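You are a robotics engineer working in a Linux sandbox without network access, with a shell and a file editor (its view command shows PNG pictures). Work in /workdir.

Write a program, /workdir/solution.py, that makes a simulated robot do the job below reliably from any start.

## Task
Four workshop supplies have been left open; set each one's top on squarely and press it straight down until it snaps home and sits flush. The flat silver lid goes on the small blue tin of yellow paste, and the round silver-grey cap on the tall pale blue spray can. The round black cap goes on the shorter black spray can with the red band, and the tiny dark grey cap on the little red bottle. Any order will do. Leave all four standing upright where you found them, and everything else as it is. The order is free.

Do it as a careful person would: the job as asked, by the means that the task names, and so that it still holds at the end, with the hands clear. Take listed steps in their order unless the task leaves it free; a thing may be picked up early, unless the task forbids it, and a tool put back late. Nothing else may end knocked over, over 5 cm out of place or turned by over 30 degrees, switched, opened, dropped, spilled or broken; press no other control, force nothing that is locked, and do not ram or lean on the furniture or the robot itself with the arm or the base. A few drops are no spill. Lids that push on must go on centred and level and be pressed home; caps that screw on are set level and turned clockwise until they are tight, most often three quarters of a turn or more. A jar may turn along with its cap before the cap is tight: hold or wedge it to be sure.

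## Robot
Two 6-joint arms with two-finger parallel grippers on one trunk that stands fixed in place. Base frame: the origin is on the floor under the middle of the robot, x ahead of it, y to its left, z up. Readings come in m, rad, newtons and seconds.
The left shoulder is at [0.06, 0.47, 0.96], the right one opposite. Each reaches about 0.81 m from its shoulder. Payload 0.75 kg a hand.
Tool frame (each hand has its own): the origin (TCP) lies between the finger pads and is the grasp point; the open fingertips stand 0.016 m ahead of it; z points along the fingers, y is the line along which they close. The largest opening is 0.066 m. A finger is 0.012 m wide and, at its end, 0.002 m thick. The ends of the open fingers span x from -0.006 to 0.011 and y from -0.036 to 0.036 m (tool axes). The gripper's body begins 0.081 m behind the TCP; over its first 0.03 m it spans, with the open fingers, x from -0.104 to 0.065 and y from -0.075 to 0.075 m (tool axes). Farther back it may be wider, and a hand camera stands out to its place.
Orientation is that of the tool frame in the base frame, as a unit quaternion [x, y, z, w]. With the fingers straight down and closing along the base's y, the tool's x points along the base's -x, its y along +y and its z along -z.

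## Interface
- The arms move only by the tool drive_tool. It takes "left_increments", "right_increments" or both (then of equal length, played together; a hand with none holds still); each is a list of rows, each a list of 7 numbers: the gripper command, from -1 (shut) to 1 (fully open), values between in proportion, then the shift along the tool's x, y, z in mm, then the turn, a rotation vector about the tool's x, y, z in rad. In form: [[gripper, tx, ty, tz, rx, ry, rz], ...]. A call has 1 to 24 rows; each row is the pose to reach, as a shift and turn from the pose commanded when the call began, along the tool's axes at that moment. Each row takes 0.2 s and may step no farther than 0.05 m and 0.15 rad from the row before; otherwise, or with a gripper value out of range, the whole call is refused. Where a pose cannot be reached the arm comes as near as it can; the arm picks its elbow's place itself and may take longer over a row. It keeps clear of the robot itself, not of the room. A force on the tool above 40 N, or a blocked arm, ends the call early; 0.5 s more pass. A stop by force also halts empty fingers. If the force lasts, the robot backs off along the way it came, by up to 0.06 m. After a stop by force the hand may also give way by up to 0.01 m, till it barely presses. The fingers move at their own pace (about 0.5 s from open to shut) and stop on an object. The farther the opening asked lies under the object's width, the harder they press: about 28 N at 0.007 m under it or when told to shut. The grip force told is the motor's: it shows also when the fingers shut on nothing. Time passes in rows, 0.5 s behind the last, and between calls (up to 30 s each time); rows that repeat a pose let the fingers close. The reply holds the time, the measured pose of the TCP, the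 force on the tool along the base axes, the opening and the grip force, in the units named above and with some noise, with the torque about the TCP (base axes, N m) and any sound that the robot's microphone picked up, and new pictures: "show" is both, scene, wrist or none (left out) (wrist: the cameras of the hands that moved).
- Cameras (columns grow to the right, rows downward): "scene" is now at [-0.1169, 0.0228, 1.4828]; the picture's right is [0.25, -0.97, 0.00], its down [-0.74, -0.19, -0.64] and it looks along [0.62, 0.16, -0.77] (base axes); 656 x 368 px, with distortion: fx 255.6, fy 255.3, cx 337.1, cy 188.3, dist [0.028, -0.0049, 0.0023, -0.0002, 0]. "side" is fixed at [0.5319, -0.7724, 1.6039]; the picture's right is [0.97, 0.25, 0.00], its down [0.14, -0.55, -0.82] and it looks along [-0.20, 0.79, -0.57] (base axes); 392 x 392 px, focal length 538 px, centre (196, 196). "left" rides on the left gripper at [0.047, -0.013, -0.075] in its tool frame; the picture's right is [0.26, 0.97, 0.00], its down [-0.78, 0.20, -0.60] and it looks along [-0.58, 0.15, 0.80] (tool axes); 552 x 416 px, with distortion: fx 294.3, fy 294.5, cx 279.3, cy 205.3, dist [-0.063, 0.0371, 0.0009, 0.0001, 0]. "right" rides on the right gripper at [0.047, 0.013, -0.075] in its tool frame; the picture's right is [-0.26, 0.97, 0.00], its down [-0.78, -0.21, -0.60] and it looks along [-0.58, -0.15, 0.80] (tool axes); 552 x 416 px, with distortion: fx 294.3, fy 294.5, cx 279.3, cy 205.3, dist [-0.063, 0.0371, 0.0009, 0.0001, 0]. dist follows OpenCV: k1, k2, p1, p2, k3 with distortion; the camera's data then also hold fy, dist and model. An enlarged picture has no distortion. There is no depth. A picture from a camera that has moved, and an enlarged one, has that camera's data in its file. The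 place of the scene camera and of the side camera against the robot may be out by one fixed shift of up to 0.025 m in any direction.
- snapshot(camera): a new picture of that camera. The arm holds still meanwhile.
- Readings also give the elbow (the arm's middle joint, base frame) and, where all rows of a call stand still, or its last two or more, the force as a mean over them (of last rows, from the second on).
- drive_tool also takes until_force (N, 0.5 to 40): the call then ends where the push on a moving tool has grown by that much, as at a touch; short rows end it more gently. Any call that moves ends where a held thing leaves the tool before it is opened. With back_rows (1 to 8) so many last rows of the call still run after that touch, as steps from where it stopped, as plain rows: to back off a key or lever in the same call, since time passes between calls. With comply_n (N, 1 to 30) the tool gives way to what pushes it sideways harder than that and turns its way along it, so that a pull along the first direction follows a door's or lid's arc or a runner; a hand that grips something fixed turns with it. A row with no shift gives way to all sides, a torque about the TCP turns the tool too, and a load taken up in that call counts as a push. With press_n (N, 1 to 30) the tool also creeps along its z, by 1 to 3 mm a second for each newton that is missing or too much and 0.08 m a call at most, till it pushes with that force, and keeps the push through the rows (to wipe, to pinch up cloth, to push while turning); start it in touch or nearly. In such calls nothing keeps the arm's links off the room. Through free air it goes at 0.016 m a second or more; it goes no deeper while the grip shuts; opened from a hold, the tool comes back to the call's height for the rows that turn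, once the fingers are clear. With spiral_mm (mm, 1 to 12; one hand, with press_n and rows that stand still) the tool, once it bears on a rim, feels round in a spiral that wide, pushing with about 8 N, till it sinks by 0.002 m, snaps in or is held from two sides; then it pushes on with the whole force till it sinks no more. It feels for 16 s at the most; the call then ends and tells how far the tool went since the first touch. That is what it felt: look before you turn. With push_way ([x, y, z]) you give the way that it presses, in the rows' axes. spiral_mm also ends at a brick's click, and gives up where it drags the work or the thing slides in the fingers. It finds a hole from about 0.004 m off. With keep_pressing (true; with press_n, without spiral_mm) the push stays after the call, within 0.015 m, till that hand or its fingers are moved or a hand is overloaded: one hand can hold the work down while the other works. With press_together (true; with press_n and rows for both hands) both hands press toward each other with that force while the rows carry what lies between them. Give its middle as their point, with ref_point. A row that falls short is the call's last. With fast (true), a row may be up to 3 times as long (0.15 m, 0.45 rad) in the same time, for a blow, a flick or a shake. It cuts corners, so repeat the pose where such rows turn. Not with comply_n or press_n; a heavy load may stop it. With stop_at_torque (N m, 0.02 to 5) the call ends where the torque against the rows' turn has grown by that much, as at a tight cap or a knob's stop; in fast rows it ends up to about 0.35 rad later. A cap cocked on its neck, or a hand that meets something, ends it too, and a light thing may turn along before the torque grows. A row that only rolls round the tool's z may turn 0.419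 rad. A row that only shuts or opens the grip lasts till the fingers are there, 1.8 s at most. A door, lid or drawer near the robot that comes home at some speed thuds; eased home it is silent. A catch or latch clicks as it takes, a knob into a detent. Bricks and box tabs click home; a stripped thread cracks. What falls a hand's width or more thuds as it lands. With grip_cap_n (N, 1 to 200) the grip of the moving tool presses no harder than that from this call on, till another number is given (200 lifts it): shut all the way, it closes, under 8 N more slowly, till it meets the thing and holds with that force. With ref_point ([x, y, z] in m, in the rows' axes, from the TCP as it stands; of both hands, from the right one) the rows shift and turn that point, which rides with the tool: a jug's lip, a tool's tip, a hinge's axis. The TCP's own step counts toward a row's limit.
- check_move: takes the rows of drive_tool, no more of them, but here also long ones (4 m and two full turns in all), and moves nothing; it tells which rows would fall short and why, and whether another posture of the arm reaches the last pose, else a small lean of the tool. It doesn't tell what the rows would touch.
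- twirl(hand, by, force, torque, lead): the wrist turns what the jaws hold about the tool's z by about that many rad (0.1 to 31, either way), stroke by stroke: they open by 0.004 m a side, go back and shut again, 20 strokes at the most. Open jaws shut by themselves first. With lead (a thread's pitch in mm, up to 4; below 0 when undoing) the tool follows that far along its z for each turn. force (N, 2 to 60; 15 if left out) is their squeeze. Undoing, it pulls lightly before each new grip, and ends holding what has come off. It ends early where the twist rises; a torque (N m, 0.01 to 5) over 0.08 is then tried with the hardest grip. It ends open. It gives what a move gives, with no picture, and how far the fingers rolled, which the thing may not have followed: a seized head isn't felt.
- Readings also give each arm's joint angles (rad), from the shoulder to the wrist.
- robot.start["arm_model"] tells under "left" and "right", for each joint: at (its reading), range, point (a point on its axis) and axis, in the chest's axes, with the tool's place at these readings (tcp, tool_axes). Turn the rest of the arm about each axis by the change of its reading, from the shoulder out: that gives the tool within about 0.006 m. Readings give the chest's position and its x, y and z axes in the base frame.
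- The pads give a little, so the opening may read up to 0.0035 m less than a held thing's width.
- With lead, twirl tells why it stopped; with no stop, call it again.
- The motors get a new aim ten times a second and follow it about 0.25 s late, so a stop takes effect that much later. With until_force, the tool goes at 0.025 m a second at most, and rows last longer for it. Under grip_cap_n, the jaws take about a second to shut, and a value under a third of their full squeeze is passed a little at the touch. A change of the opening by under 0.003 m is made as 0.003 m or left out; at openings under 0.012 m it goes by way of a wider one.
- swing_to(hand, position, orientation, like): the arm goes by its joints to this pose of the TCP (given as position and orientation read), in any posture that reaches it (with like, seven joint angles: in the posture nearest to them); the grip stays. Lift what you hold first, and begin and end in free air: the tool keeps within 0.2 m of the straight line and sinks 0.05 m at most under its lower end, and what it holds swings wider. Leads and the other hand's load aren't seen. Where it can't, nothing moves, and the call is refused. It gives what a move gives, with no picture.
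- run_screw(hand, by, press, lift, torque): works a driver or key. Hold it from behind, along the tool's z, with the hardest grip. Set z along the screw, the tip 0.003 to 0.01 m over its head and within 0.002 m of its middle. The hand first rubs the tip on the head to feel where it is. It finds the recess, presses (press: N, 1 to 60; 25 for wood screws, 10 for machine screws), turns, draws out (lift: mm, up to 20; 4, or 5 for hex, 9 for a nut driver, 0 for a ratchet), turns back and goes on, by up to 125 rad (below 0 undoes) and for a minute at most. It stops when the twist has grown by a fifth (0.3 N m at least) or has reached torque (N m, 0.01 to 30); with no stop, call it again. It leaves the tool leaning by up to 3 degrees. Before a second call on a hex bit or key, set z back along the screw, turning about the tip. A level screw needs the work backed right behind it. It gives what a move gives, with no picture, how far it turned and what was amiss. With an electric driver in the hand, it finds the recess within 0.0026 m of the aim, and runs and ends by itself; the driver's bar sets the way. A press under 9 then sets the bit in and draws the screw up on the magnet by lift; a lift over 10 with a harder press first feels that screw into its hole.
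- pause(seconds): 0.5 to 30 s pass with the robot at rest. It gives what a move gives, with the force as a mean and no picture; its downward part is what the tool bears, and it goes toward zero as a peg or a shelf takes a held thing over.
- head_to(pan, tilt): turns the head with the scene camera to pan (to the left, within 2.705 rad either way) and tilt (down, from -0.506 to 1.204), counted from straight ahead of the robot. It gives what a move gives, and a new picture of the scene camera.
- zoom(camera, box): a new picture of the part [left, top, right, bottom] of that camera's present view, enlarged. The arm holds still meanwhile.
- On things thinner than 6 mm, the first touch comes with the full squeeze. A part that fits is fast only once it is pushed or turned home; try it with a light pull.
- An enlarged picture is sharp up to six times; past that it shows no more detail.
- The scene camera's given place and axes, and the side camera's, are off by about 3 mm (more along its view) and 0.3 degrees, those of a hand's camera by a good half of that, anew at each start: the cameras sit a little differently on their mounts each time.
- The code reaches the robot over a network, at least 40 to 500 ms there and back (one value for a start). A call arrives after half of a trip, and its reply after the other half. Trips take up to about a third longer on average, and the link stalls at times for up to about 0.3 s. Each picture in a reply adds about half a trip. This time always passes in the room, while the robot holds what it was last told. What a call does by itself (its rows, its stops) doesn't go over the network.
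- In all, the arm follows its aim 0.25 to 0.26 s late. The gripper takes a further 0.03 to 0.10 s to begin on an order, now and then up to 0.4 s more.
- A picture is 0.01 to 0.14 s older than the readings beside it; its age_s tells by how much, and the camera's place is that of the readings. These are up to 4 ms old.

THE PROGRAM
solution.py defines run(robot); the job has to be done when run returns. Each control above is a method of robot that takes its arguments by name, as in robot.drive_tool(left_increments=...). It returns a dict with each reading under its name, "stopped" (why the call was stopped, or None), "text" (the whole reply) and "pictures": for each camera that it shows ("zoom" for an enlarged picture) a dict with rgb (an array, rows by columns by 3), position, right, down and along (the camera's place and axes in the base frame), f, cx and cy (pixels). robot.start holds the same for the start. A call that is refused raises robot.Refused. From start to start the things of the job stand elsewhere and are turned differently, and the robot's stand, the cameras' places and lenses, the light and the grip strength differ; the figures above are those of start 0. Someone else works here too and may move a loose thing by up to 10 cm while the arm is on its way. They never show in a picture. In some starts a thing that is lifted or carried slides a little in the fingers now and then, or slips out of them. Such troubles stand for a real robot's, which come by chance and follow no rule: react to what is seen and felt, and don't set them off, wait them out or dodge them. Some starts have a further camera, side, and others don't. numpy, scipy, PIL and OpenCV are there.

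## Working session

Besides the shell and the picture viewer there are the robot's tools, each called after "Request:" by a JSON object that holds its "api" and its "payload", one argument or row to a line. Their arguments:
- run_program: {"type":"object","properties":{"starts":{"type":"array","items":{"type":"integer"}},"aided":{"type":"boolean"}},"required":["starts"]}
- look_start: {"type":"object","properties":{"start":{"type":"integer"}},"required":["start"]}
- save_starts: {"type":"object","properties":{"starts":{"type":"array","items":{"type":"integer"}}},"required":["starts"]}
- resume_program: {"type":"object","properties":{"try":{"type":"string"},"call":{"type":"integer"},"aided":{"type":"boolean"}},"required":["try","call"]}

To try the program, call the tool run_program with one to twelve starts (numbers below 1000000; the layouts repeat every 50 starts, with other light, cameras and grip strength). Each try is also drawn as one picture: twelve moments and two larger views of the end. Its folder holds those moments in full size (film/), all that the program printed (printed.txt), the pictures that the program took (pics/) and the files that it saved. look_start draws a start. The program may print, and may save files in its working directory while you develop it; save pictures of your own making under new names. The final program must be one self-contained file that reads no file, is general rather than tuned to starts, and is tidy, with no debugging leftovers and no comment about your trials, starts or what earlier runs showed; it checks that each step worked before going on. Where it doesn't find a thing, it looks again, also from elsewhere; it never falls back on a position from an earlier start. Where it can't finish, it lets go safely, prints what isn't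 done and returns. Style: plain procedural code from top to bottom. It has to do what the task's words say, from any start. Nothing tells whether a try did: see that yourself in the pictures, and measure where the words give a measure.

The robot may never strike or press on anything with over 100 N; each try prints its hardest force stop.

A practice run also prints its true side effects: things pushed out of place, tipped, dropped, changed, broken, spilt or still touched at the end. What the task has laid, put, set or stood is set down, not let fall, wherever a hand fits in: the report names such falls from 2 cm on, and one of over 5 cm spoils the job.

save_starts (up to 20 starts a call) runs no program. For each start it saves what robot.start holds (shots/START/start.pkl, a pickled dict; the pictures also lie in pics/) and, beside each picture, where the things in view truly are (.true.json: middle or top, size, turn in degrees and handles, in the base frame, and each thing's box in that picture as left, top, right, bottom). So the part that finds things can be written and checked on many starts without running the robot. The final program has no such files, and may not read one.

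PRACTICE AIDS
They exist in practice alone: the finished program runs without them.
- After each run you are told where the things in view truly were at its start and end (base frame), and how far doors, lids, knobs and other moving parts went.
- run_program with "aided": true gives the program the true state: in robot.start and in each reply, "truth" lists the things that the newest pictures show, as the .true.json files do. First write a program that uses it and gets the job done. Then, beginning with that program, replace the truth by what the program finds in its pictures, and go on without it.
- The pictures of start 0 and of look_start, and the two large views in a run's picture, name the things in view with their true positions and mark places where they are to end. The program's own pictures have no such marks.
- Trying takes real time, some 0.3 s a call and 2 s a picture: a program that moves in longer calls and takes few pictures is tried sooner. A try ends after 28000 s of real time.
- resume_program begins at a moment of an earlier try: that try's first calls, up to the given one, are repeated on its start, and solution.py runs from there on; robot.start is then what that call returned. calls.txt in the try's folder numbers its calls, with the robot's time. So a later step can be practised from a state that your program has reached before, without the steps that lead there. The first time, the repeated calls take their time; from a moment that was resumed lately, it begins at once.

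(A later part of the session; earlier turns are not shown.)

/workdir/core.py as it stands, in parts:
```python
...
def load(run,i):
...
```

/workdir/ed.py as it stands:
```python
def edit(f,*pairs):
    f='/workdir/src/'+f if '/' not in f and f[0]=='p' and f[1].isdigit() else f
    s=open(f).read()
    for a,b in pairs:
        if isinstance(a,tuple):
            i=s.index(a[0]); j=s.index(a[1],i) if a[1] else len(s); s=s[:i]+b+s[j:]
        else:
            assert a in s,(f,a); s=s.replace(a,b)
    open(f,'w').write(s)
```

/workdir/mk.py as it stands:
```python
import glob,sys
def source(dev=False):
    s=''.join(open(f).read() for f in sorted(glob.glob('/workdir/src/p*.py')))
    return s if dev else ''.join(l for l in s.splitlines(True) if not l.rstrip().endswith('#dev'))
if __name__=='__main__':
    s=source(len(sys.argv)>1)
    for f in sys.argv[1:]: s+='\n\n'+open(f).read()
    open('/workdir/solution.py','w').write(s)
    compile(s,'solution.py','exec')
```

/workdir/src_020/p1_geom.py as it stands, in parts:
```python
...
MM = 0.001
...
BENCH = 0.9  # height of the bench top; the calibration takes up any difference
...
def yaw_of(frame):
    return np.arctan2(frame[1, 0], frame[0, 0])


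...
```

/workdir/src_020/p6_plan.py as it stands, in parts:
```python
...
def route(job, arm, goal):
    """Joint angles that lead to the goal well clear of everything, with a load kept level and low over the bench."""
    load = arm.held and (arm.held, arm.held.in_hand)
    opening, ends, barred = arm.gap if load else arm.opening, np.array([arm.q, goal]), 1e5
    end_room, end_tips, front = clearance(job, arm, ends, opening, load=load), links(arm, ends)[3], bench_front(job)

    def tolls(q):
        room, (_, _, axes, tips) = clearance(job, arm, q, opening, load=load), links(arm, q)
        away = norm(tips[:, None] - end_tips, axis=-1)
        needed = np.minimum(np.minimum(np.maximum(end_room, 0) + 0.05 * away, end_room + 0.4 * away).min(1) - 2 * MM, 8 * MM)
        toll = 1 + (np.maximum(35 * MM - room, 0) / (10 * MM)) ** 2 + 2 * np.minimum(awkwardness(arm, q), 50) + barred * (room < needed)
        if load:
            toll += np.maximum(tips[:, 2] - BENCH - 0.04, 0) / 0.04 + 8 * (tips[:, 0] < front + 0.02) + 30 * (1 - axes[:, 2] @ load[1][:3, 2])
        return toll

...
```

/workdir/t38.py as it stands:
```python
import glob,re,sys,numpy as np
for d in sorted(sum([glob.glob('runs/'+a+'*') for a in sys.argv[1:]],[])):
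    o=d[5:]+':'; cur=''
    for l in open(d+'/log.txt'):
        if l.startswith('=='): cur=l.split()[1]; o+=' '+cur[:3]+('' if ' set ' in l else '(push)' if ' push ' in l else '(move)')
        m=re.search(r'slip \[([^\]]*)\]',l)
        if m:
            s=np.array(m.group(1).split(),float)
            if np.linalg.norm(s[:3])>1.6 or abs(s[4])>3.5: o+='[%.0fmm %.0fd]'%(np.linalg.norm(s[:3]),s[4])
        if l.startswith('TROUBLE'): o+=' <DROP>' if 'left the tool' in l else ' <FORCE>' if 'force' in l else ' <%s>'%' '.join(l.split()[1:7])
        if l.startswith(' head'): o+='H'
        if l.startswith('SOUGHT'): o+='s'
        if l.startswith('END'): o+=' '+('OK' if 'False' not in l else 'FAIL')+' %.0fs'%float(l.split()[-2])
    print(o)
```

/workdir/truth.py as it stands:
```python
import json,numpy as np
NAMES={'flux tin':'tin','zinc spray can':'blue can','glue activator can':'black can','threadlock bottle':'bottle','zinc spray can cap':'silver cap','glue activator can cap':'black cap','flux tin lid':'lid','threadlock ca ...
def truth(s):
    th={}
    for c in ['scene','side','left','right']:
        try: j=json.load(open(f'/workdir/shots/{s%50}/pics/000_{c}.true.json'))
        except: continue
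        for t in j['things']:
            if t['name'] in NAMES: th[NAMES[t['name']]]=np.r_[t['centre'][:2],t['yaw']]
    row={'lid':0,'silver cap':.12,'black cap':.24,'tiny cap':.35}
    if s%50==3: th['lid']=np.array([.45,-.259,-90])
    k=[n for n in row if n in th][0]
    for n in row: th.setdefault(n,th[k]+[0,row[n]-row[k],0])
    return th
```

```bash
cd /workdir && python t38.py 024; for s in 101 102 103 107; do echo "--- $s"; grep -E "^(FAKE|==|TROUBLE|END| head|   EVENT)" runs/024_start$s/log.txt | cut -c1-150; done
```

```text
024_start101: lid tin <the tiny cap is not where> tinH <the bottle does not show 333.60>ssssssssss blassssssssss silH FAIL 876s
024_start102: lid <the lid is not where it> lidH <the tin has been moved 183.40> tin <the tiny cap is not where> tinH <the bottle has been moved 373.60> tin[3mm 3d]H bla <the black cap is not where> blaH <the black can has been moved> sil <the silver cap is not where> silH <the blue can has been moved>H OK 880s
024_start103: lid <the lid is not where it> lidH <the tin does not show 193.90> lid tin <the tiny cap is not where> tinH <the bottle has been moved 491.80> bla silH OK 924s
024_start107: lid <the lid is not where it> lidH <the tin does not show 159.00> lid tin <the tiny cap is not where> tinH <the bottle has been moved 427.10> bla <the black cap is not where> blaH <the black can has been moved>H silH OK 887s
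--- 101
FAKE lid [ 1.5 10.7]
== lid set r  0 p 15 r  0 h  95 c 0.0 t 74
   EVENT 207.50 snap None
FAKE tiny cap [  5.  -69.9]
== tiny cap set l  0 p 15 r  0 h -15 c 0.0 t 227
TROUBLE the tiny cap is not where it was 253.60 [0.03, 0.0558]
FAKE bottle [-70.6 -19.8]
== tiny cap set l  0 p 30 r  0 h 130 c 0.4 t 264
 head !| [608.  269.3 900. ]
TROUBLE the bottle does not show 333.60 [0.0153, 0.0558]
== black cap set l  0 p 45 r  0 h-125 c 0.2 t 494
   EVENT 598.00 snap None
== silver cap set l  0 p 48 r  0 h  20 c 0.3 t 727
 head | [535.2  69.5 899.8]
   EVENT 858.80 snap None
END [True, False, True, True] 876.40 144.38
--- 102
FAKE lid [-22.  -17.5]
== lid set r  0 p 39 r  0 h  91 c 0.8 t 69
TROUBLE the lid is not where it was 96.50 [0.0659, 0.056]
FAKE tin [-3.2 55.9]
== lid set r  0 p 33 r  0 h  89 c 0.8 t 111
 head | [437.3 -46.  900.1]
TROUBLE the tin has been moved 183.40 [0.0659, 0.0407]
   EVENT 252.30 snap None
FAKE tiny cap [-18.1  -1.9]
== tiny cap set l  0 p 51 r  0 h-114 c 2.6 t 272
TROUBLE the tiny cap is not where it was 294.80 [0.03, 0.0557]
FAKE bottle [ 65.2 -41. ]
== tiny cap set l  0 p 21 r  0 h -10 c 0.2 t 307
 head | [593.9 296.3 900. ]
TROUBLE the bottle has been moved 373.60 [0.0153, 0.0557]
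== tiny cap set l  0 p 48 r  0 h -85 c 3.2 t 416
 head | [593.5 296.  900. ]
   EVENT 518.00 snap None
FAKE black cap [-50.9 -43.8]
== black cap set l  0 p 30 r  0 h -18 c 0.0 t 534
TROUBLE the black cap is not where it was 556.50 [0.0596, 0.0557]
FAKE black can [ 44.8 -44.6]
== black cap set l  0 p 27 r  0 h -25 c 0.1 t 567
 head | [592.6 364.9 899.8]
TROUBLE the black can has been moved 621.40 [0.0445, 0.0557]
   EVENT 694.60 snap None
FAKE silver cap [44.8 70. ]
== silver cap set l  0 p 42 r  0 h  41 c 0.1 t 710
TROUBLE the silver cap is not where it was 732.20 [0.0638, 0.0557]
FAKE blue can [-12.8  -2.5]
== silver cap set l  0 p 54 r  0 h  45 c 0.5 t 745
 head | [578.5 184.6 899.7]
TROUBLE the blue can has been moved 800.50 [0.047, 0.0557]
 head | [578.3 184.4 899.8]
   EVENT 864.20 snap None
END [True, True, True, True] 880.30 201.97
--- 103
FAKE lid [  0.7 -16.2]
== lid set r  0 p 27 r  0 h  98 c 0.1 t 79
TROUBLE the lid is not where it was 104.40 [0.0661, 0.056]
FAKE tin [ 57.3 -12. ]
== lid set r  0 p 24 r  0 h -90 c 0.3 t 117
 head !| [ 574.5 -228.1  900. ]
TROUBLE the tin does not show 193.90 [0.0661, 0.0409]
== lid set r  0 p 33 r  0 h  15 c 0.6 t 242
   EVENT 357.90 snap None
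FAKE tiny cap [-78.5 -51. ]
== tiny cap set l  0 p 18 r  0 h -37 c 0.0 t 375
TROUBLE the tiny cap is not where it was 400.20 [0.0301, 0.0556]
FAKE bottle [-23.   23.5]
== tiny cap set l  0 p 27 r  0 h  35 c 0.5 t 415
 head | [418.  198.2 900. ]
TROUBLE the bottle has been moved 491.80 [0.0154, 0.0556]
   EVENT 578.00 snap None
FAKE black cap [14.   0.7]
== black cap set l  0 p 45 r  0 h  -1 c 0.2 t 595
   EVENT 741.70 snap None
FAKE silver cap [-5.1  6.6]
== silver cap set r  0 p 51 r  0 h -45 c 0.4 t 760
 head | [ 574.6 -101.1  899.8]
   EVENT 906.50 snap None
END [True, True, True, True] 923.90 146.06
--- 107
FAKE lid [ 7.3 24.7]
== lid set r  0 p 27 r  0 h-101 c 0.2 t 72
TROUBLE the lid is not where it was 96.80 [0.0659, 0.056]
FAKE tin [-9.6 -0.8]
== lid set r  0 p 33 r  0 h  90 c 1.5 t 108
 head !| [ 560.4 -261.8  900. ]
TROUBLE the tin does not show 159.00 [0.0659, 0.0407]
== lid set r  0 p 33 r  0 h 120 c 1.0 t 204
   EVENT 302.30 snap None
FAKE tiny cap [ 13.6 -16.5]
== tiny cap set l  0 p 33 r  0 h -45 c 0.2 t 318
TROUBLE the tiny cap is not where it was 344.20 [0.03, 0.0557]
FAKE bottle [ 0.6 36.3]
== tiny cap set r  0 p 39 r  0 h  40 c 0.7 t 358
 head | [512.1  25.1 900. ]
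TROUBLE the bottle has been moved 427.10 [0.03, 0.0153]
   EVENT 503.50 snap None
FAKE black cap [-15.8  31.7]
== black cap set r  0 p 60 r  0 h -26 c 3.5 t 521
TROUBLE the black cap is not where it was 547.80 [0.03, 0.0598]
FAKE black can [ 50.  -52.1]
== black cap set r  0 p 60 r  0 h -20 c 1.4 t 564
 head | [628.6 -66.2 899.9]
TROUBLE the black can has been moved 623.30 [0.03, 0.0445]
 head | [628.7 -66.2 899.9]
   EVENT 705.90 snap None
FAKE silver cap [6.3 7. ]
== silver cap set r  0 p 45 r  0 h -51 c 0.2 t 724
 head | [ 591.2 -168.5  899.9]
   EVENT 868.40 snap None
END [True, True, True, True] 886.70 173.34
```

```bash
cd /workdir && ls runs/024_start101 | head -20; ls shots | tr '\n' ' '; cat > t42.py <<'E'
import glob,re,json,pickle,numpy as np
N={'flux tin':'tin','zinc spray can':'blue can','glue activator can':'black can','threadlock bottle':'bottle','zinc spray can cap':'silver cap','glue activator can cap':'black cap','flux tin lid':'lid','threadlock cap':'tiny cap'}
n=0
for d in sorted(glob.glob('runs/0*')):
    if int(d[5:8])<10: continue
    s=int(d.split('start')[1])%50; T={}
    for f in glob.glob('shots/%d/pics/*.true.json'%s):
        j=json.load(open(f)); j=j.get('things',j) if isinstance(j,dict) else j
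        for x in j:
            if x['name'] in N: T[N[x['name']]]=np.array(x['centre'])
    first={}
    for f in sorted(glob.glob(d+'/d*.pkl')):
        r=pickle.load(open(f,'rb'))
        for k,x in r['truth'].items():
            if k in T and k not in first and r['picture']['arm'] and k in r['names']: first[k]=np.array(x['centre'])
    if first:
        n+=1; print(d,len(first),{k:((v-T[k])*1000).round() for k,v in first.items() if np.linalg.norm(v-T[k])>.003})
print(n)
E
python t42.py
```

```text
calls.txt
d001.jpg
d001.pkl
d002.jpg
d002.pkl
d003.jpg
d003.pkl
d004.jpg
d004.pkl
d005.jpg
d005.pkl
d006.jpg
d006.pkl
d007.jpg
d007.pkl
d008.jpg
d008.pkl
d009.jpg
d009.pkl
d010.jpg
0 1 10 11 12 13 14 15 16 17 18 19 2 20 21 22 23 24 25 26 27 28 29 3 4 5 6 7 8 9 runs/013_start0 2 {}
runs/014_start0 2 {}
runs/015_start0 5 {}
runs/015_start6 6 {}
runs/016_start1 8 {}
runs/016_start2 8 {}
runs/016_start5 7 {}
runs/016_start6 8 {}
runs/017_start10 8 {}
runs/017_start11 8 {}
runs/017_start17 8 {}
runs/017_start20 7 {}
runs/017_start22 8 {}
runs/017_start24 8 {}
runs/017_start3 4 {}
runs/017_start4 8 {}
runs/017_start55 8 {}
runs/017_start7 8 {}
runs/017_start8 8 {}
runs/017_start9 8 {}
runs/018_start17 8 {}
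runs/018_start20 7 {}
runs/018_start22 8 {}
runs/018_start5 8 {}
runs/018_start61 8 {}
runs/018_start65 8 {}
runs/018_start73 8 {}
runs/018_start9 8 {}
runs/021_start4 8 {}
runs/021_start5 8 {}
runs/021_start54 8 {}
runs/021_start65 8 {}
runs/021_start72 8 {}
runs/021_start9 8 {}
runs/023_start65 8 {'lid': array([ 15., -43.,  10.])}
runs/024_start101 8 {'bottle': array([ 38.,   1., -17.])}
runs/024_start102 8 {}
runs/024_start103 4 {}
runs/024_start107 8 {}
39
```

```bash
cd /workdir && grep -n -A12 "FAKE bottle" runs/024_start101/log.txt | cut -c1-250; grep -n -B1 -A12 "FAKE tin " runs/024_start107/log.txt | cut -c1-250;  grep -n -A12 "FAKE tin " runs/024_start103/log.txt | cut -c1-250
```

```text
44:FAKE bottle [-70.6 -19.8]
45-== tiny cap set l  0 p 30 r  0 h 130 c 0.4 t 264
46- route 0.77 n21 legs3
47- look 14 1 0.82 [-0.1  0.  -0.   0.   0.  -0. ] [462.2 291.4 900. ] tiny cap:[466 290 907] t0 y-90.0
48- look 15 1 0.79 [ 0.2 -0.1  0.2 -0.  -0.   0. ] [462.4 291.3 900.1] tiny cap:[466 290 907] t0 y-90.0
49- look 16 1 0.81 [-0.2  0.2 -0.2  0.   0.   0. ] [462.2 291.5 899.9] tiny cap:[466 290 907] t0 y-90.0
50- off [ 0.3  0.2  0.2  0.6  0.6 -0. ] F [ 4.5 -3.5  4.9]
51- held 17 1 0.80 0.80 slip [-0.3  0.1 -0.6 -0.1 -0.3  0.1] base REL [-145.7   22.1    0.3    0.3   -0.2    0. ] sw [-0.  0.] gap 15.3 tiny cap:[466 290 907] t0 y-89.0 bottle:[541 248 925] t0 y96.0
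52- held 18 1 0.88 0.88 slip [ 0.  -0.1 -0.1  0.1 -0.  -0. ] base REL [-144.9   21.6   25.2   -0.2   -0.1    0. ] sw [-0.  0.] gap 15.3 tiny cap:[467 290 932] t0 y-89.0 bottle:[541 248 925] t0 y96.0
53- setting c0.0 h338 r0
54- route 1.01 n47 legs4
55- held 19 1 0.91 0.91 slip [ 0.   0.   0.2  0.1  0.2 -0. ] base 0.11 [-4.4  3.8 -0.   0.   0.  -0.1] REL [ 0.6  0.3 71.5  0.2  0.1  0. ] sw [-0.  0.] gap 15.3 tiny cap:[613 268 978] t0 y120.0 bottle:[579 249 908] t90 y96.0
56- head !| [608.  269.3 900. ]
9-FOUND 3 bluan:0.63 :0.63 | blaan:0.66 :0.66 | tinin:0.98 :0.98 | botle:0.82 :0.82 | silap:0.80 :0.80 | blaap:0.86 :0.86 | lidid:0.96 :0.15 | tinap:0.89 :0.89 |
10:FAKE tin [-9.6 -0.8]
11-== lid set r  0 p 33 r  0 h  90 c 1.5 t 108
12- route 0.74 n9 legs3
13- look 4 1 0.93 [ 0.   0.6  0.2 -0.1 -0.   0.3] [ 441.5 -268.4  900.1] lid:[ 450 -267  902] t0 y-90.0
14- look 5 0 0.93 [-0.  -0.1 -0.1 -0.  -0.   0. ] [ 441.5 -268.5  900. ] lid:[ 450 -267  902] t0 y-90.0
15- look 6 1 0.92 [-0.2  0.3 -0.  -0.  -0.  -0.1] [ 441.3 -268.2  900. ] lid:[ 450 -267  902] t0 y-90.0
16- off [-0.3 -0.1  0.2  0.2  0.2 -0.2] F [3.4 1.2 5.8]
17- held 7 1 0.91 0.91 slip [ 0.  -0.4 -0.2  0.2  0.2 -0.2] base REL [-118.8   -6.7    0.1   -0.2    0.1  -27.6] sw [-0.  0.] gap 40.7 lid:[ 450 -267  903] t0 y-90.0 tin:[ 559 -260  908] t0 y114.0
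18- held 8 1 0.91 0.91 slip [-0. -0.  0.  0.  0. -0.] base REL [-119.6   -7.7   21.1   -0.2    0.4  -27.8] sw [-0. -0.] gap 40.7 lid:[ 449 -268  923] t0 y-90.0 tin:[ 559 -260  908] t0 y114.0
19- setting c0.9 h117 r0
20- route 0.62 n11 legs2
21- held 9 1 0.94 0.94 slip [ 0.1  0.1 -0.1 -0.   0.  -0. ] base 0.31 [-4.9  0.7  0.   0.  -0.   0.3] REL [ 0.4 -1.1 37.1  0.4  0.4 -0.1] sw [0. 0.] gap 40.7 lid:[ 569 -260  939] t0 y-62.0 tin:[ 559 -260  908] t0 y114.0
22- head !| [ 560.4 -261.8  900. ]
10:FAKE tin [ 57.3 -12. ]
11-== lid set r  0 p 24 r  0 h -90 c 0.3 t 117
12- route 0.73 n12 legs2
13- look 4 1 0.94 [ 1.2  0.2  0.5 -0.   0.  -0.1] [ 448.5 -258.5  900.3] lid:[ 450 -259  902] t0 y-90.0
14- look 5 1 0.93 [-0.2  0.  -0.2  0.  -0.   0.1] [ 448.3 -258.5  900.2] lid:[ 450 -259  902] t0 y-90.0
15- look 6 1 0.93 [ 0.   0.3  0.1 -0.   0.  -0. ] [ 448.4 -258.2  900.3] lid:[ 450 -259  902] t0 y-90.0
16- off [-0.1 -0.5 -0.6 -0.1  0.8  0. ] F [-4.6 -4.4  2.7]
17- held 7 1 0.94 0.94 slip [-0.1  0.2 -0.2 -0.   0.1 -0. ] base REL [-126.1  -30.1    0.5    0.    -0.1   80.6] sw [0. 0.] gap 40.9 lid:[ 450 -259  903] t0 y-90.0 tin:[ 633 -241  908] t0 y-175.0
18- held 8 1 0.94 0.94 slip [ 0.1  0.  -0.1  0.   0.1 -0. ] base REL [-126.6  -30.4   21.4    0.1   -0.2   80.7] sw [0. 0.] gap 40.9 lid:[ 449 -260  923] t0 y-90.0 tin:[ 633 -241  908] t0 y-175.0
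19- setting c0.0 h10 r0
20- route 0.77 n52 legs3
21- held 9 1 0.95 0.95 slip [-0.  -0.   0.   0.   0.1  0. ] base 0.15 [-3.1  3.4 -0.   0.  -0.  -1. ] REL [-0.1  0.3 37.1  0.4  0.2  0.3] sw [-0. -0.] gap 40.9 lid:[ 577 -229  939] t0 y10.0 tin:[ 633 -241  908] t0 y-175.0
22- head !| [ 574.5 -228.1  900. ]
```

```bash
cd /workdir && cat t18.py t36.py
```

```text
import mk
from core import *
exec(compile(mk.source(True),'core_src','exec'))
from truth import truth
import multiprocessing as mp
cv2.setNumThreads(1)
def scene(s):
    job=offline(s); job.things=describe_things(); tr=truth(s); job.random=np.random.default_rng(0)
    j5,job.survey,_=load('017_start4',1); job.errors[:6]=j5.errors[:6]; job.survey['covered']=np.ones(job.survey['rgb'].shape[:2],bool); mark_bare_bench(job,job.survey)
    b=job.survey['bare']; job.survey['bare']=cv2.morphologyEx(b,cv2.MORPH_CLOSE,np.ones((1,151)))
    shift=tr['lid'][0]-.45; job.errors[0]+=shift
    for n,th in job.things.items(): th.frame=standing(*tr[n][:2],tr[n][2]*DEG)
    for a in job.arms.values(): a.ready=True; a.q=parked(a); a.gap=.066
    return job
def one(s):
    job=scene(s); o='%2d'%s; t=time.time()
    for n in ('lid','tiny cap','black cap','silver cap'):
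        top=job.things[n]; p=plan_step(job,top)
        if not np.isfinite(p.cost): o+=' | NONE'; continue
        o+=' |'+p.text
        if not p.setting:
            top.in_hand=inv(p.grip); top.frame=free_spot(job,p.arm,top); top.tries=1; p=plan_step(job,top); o+=' M(%3.0f %3.0f %3.0f)'%(*top.frame[:2,3]/MM,yaw_of(top.frame)/DEG)+p.text
        r=plan_setting(job,p.arm,top,p.grip)[2]
        if r: o+=' ROLL%.0f'%(r/DEG)
        top.frame=shifted(top.base.frame,UP*top.seat); top.level=top.seat
        p=plan_step(job,top); o+=' %3.1f'%(p.cost) if p.pushing else ' NONE'
    return o+' %.1f'%(time.time()-t)
if __name__=='__main__':
    for o in mp.Pool(2).map(one,[int(a) for a in sys.argv[1:]] or range(30)): print(o)
from t18 import *
def describe(job,arm,vias):
    load=arm.held and (arm.held,arm.held.in_hand); qs=np.vstack([np.linspace(a,b,40) for a,b in zip([arm.q,*vias],vias)])
    room=clearance(job,arm,qs,arm.gap if load else arm.opening,load=load); tips=links(arm,qs)[3]; o='%s room%3.0f/%3.0f'%(job.dbg.replace('legs','L'),room.min()/MM,min(room[0],room[-1])/MM)
    if load:
        tilt=max(np.arccos(np.clip((forward(arm,q)@load[1])[2,2],-1,1)) for q in qs)
        o+=' z%3.0f x%3.0f t%2.0f'%((tips[:,2].max()-BENCH)/MM,tips[:,0].min()/MM,tilt/DEG)
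    return o
def one(s):
    job=scene(s); out=[]
    for n in ('lid','tiny cap','black cap','silver cap'):
        top=job.things[n]; p=plan_step(job,top); arm=p.arm; t=time.time(); o='%2d %-4s'%(s,n[:4])
        if not p.setting:
            top.in_hand=inv(p.grip); top.frame=free_spot(job,p.arm,top); top.tries=1; p=plan_step(job,top); arm=p.arm
        t=time.time()
        try:
            arm.q=parked(arm); arm.opening=opening_for(top); turned=p.heading-yaw_of(top.frame)
            v=route(job,arm,joints_for(job,arm,upright(top.frame,top.height+15*MM,turned)@p.grip)); o+=' | '+describe(job,arm,v)
            arm.q=joints_for(job,arm,upright(top.frame,20*MM,turned)@p.grip); arm.held=top; top.in_hand=inv(p.grip); arm.gap=top.width
            c,h,r=plan_setting(job,arm,top,p.grip); g=hinged(r,-np.sign(r)*top.width/2)@p.grip; turned=h-yaw_of(top.base.frame)
            v=route(job,arm,joints_for(job,arm,upright(top.base.frame,top.base.height+top.hover+6*MM,turned)@g)); o+=' | '+describe(job,arm,v)
            arm.held=None; top.frame=shifted(top.base.frame,UP*top.seat); top.level=top.seat
            arm.q=joints_for(job,arm,upright(top.base.frame,top.seat+top.height+8*MM,turned)@g)
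            v=route(job,arm,parked(arm)); o+=' | '+describe(job,arm,v)
        except Trouble as e: o+=' '+str(e); arm.held=None
        out.append(o+' %.1fs'%(time.time()-t))
    return '\n'.join(out)
if __name__=='__main__':
    for o in mp.Pool(2).map(one,[int(a) for a in sys.argv[1:]] or range(30)): print(o)
```

```bash
cd /workdir && python - <<'E'
from ed import edit
edit('p6_plan.py',
 ("with a load kept level and low over the bench.","with a load kept level, over the bench and at the goal's height."),
 ("toll += np.maximum(tips[:, 2] - BENCH - 0.04, 0) / 0.04 +","toll += np.abs(tips[:, 2] - end_tips[1, 2]) / 0.015 +"))
edit('/workdir/t36.py',("turned=p.heading-yaw_of(top.frame)","turned=p.turned"),("turned=h-yaw_of(top.base.frame)","turned=h"),
 ("        o+=' z%3.0f x%3.0f t%2.0f'%(","        far=norm(tips[:,:2]-tips[-1,:2],axis=1)<.1; o+=' lo%3.0f'%((tips[-1,2]-tips[far,2].min())/MM)\n        o+=' z%3.0f x%3.0f t%2.0f'%("))
E
OMP_NUM_THREADS=1 python t36.py > o.txt; grep -c . o.txt; grep "no clear" o.txt; cut -d'|' -f1,3 o.txt | awk '{printf "%s%s", $0, (NR%2?" ## ":"\n")}' | sed 's/room//g' | head -34
```

```text
120
 0 lid  | 1.19 n178 L4  20/ 20 lo  0 z 83 x400 t11  ##  0 tiny | 0.64 n14 L2  20/ 20 lo  0 z 94 x401 t 0 
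 0 blac | 1.84 n243 L3  15/ 15 lo155 z235 x398 t 0  ##  0 silv | 2.81 n101 L4  15/ 15 lo 29 z260 x394 t 5 
 1 lid  | 0.60 n34 L3  20/ 20 lo  0 z 71 x466 t 2  ##  1 tiny | 0.51 n2 L2  20/ 20 lo 51 z 96 x467 t 0 
 1 blac | 2.26 n228 L3  13/ 15 lo 20 z212 x461 t 8  ##  1 silv | 3.14 n133 L3  14/ 15 lo188 z260 x447 t 3 
 2 lid  | 0.81 n23 L3  12/ 12 lo 19 z 77 x434 t 6  ##  2 tiny | 1.24 n29 L3  10/ 10 lo  3 z 97 x448 t 3 
 2 blac | 1.91 n194 L2  12/ 15 lo  2 z212 x445 t 0  ##  2 silv | 2.60 n101 L4  15/ 15 lo 15 z261 x444 t 4 
 3 lid  | 1.02 n27 L3   3/  3 lo  0 z 79 x450 t 6  ##  3 tiny | 0.82 n11 L3  20/ 20 lo 20 z 99 x421 t 3 
 3 blac | 1.98 n131 L3  11/ 15 lo 65 z211 x437 t 3  ##  3 silv | 2.82 n132 L4  15/ 15 lo 28 z269 x446 t 6 
 4 lid  | 0.79 n60 L3  20/ 20 lo  0 z 83 x450 t 7  ##  4 tiny | 0.52 n26 L2  20/ 20 lo 51 z105 x451 t 0 
 4 blac | 2.21 n201 L4  15/ 15 lo141 z231 x444 t 3  ##  4 silv | 2.80 n61 L4  15/ 15 lo 24 z268 x443 t 5 
 5 lid  | 1.42 n271 L4  20/ 20 lo 19 z 90 x399 t11  ##  5 tiny | 0.59 n11 L2  20/ 20 lo  0 z 98 x401 t 0 
 5 blac | 2.14 n75 L3  15/ 15 lo  4 z238 x399 t 7  ##  5 silv | 2.50 n127 L2  10/ 15 lo 50 z244 x390 t 0 
 6 lid  | 0.55 n29 L2  20/ 20 lo 19 z 69 x400 t 1  ##  6 tiny | 0.72 n27 L2  20/ 20 lo 51 z101 x376 t 1 
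 6 blac | 2.15 n166 L3  15/ 15 lo 15 z232 x399 t 7  ##  6 silv | 2.69 n98 L4  15/ 15 lo 24 z260 x394 t 4 
 7 lid  | 0.53 n8 L2  20/ 20 lo  0 z 67 x450 t 0  ##  7 tiny | 0.55 n2 L2  20/ 20 lo 51 z 97 x448 t 0 
 7 blac | 2.24 n76 L4  15/ 15 lo  0 z236 x441 t 1  ##  7 silv | 2.66 n166 L3  15/ 15 lo 17 z270 x446 t 9 
 8 lid  | 0.61 n26 L3  20/ 20 lo  0 z 71 x400 t 1  ##  8 tiny | 0.52 n33 L2  20/ 20 lo 51 z105 x401 t 0 
 8 blac | 2.25 n193 L3  15/ 15 lo 15 z232 x403 t12  ##  8 silv | 3.07 n122 L4  15/ 15 lo  0 z259 x394 t 5 
 9 lid  | 2.96 n36 L4   6/  6 lo  8 z110 x400 t 7  ##  9 tiny | 0.50 n35 L2  20/ 20 lo 51 z 95 x389 t 0 
 9 blac | 2.26 n200 L3  15/ 15 lo155 z252 x388 t 7  ##  9 silv | 2.38 n151 L2  10/ 15 lo  2 z244 x399 t 0 
10 lid  | 0.75 n54 L3  20/ 20 lo  0 z 83 x400 t 5  ## 10 tiny | 0.77 n7 L3  20/ 20 lo 51 z 99 x390 t 4 
10 blac | 2.29 n177 L3  15/ 15 lo 23 z244 x400 t11  ## 10 silv | 2.78 n106 L4  15/ 15 lo 13 z260 x386 t 4 
11 lid  | 1.47 n269 L5  17/ 17 lo  0 z 72 x391 t 5  ## 11 tiny | 0.72 n12 L3  20/ 20 lo  5 z 97 x401 t 0 
11 blac | 2.24 n197 L3  12/ 15 lo 11 z214 x396 t 6  ## 11 silv | 2.91 n69 L4  15/ 15 lo 23 z255 x403 t 3 
12 lid  | 0.70 n56 L3  20/ 20 lo  0 z 72 x400 t 4  ## 12 tiny | 0.51 n20 L2  20/ 20 lo 51 z104 x400 t 0 
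12 blac | 2.30 n223 L3  12/ 15 lo 30 z211 x403 t 6  ## 12 silv | 2.73 n105 L4  15/ 15 lo 14 z270 x396 t 5 
13 lid  | 0.50 n14 L2  20/ 20 lo  0 z 69 x447 t 0  ## 13 tiny | 0.56 n12 L2  20/ 20 lo 46 z104 x451 t 0 
13 blac | 2.24 n190 L3  12/ 15 lo 21 z210 x445 t 8  ## 13 silv | 2.79 n73 L4  15/ 15 lo 29 z268 x443 t 5 
14 lid  | 0.98 n21 L3   3/  3 lo  0 z 74 x450 t 6  ## 14 tiny | 0.60 n6 L2  20/ 20 lo  0 z 95 x451 t 0 
14 blac | 2.38 n209 L5  15/ 15 lo  0 z231 x454 t 2  ## 14 silv | 2.71 n81 L4  15/ 15 lo 22 z268 x443 t 4 
15 lid  | 1.09 n25 L3   4/  4 lo 19 z 68 x372 t 7  ## 15 tiny | 1.60 n161 L4  20/ 20 lo  0 z118 x392 t11 
15 blac | 2.02 n125 L3  15/ 15 lo 28 z244 x399 t 8  ## 15 silv | 3.03 n140 L4  15/ 15 lo 32 z268 x393 t 6 
16 lid  | 0.59 n40 L2  20/ 20 lo  2 z 69 x400 t 3  ## 16 tiny | 0.63 n6 L2  20/ 20 lo  0 z 94 x401 t 0 
16 blac | 2.25 n200 L3  15/ 15 lo155 z244 x387 t11  ## 16 silv | 2.93 n121 L3   9/ 15 lo  4 z256 x394 t 4 
```

```bash
cd /workdir && python mk.py dev_log.py
```

```text
(no output)
```

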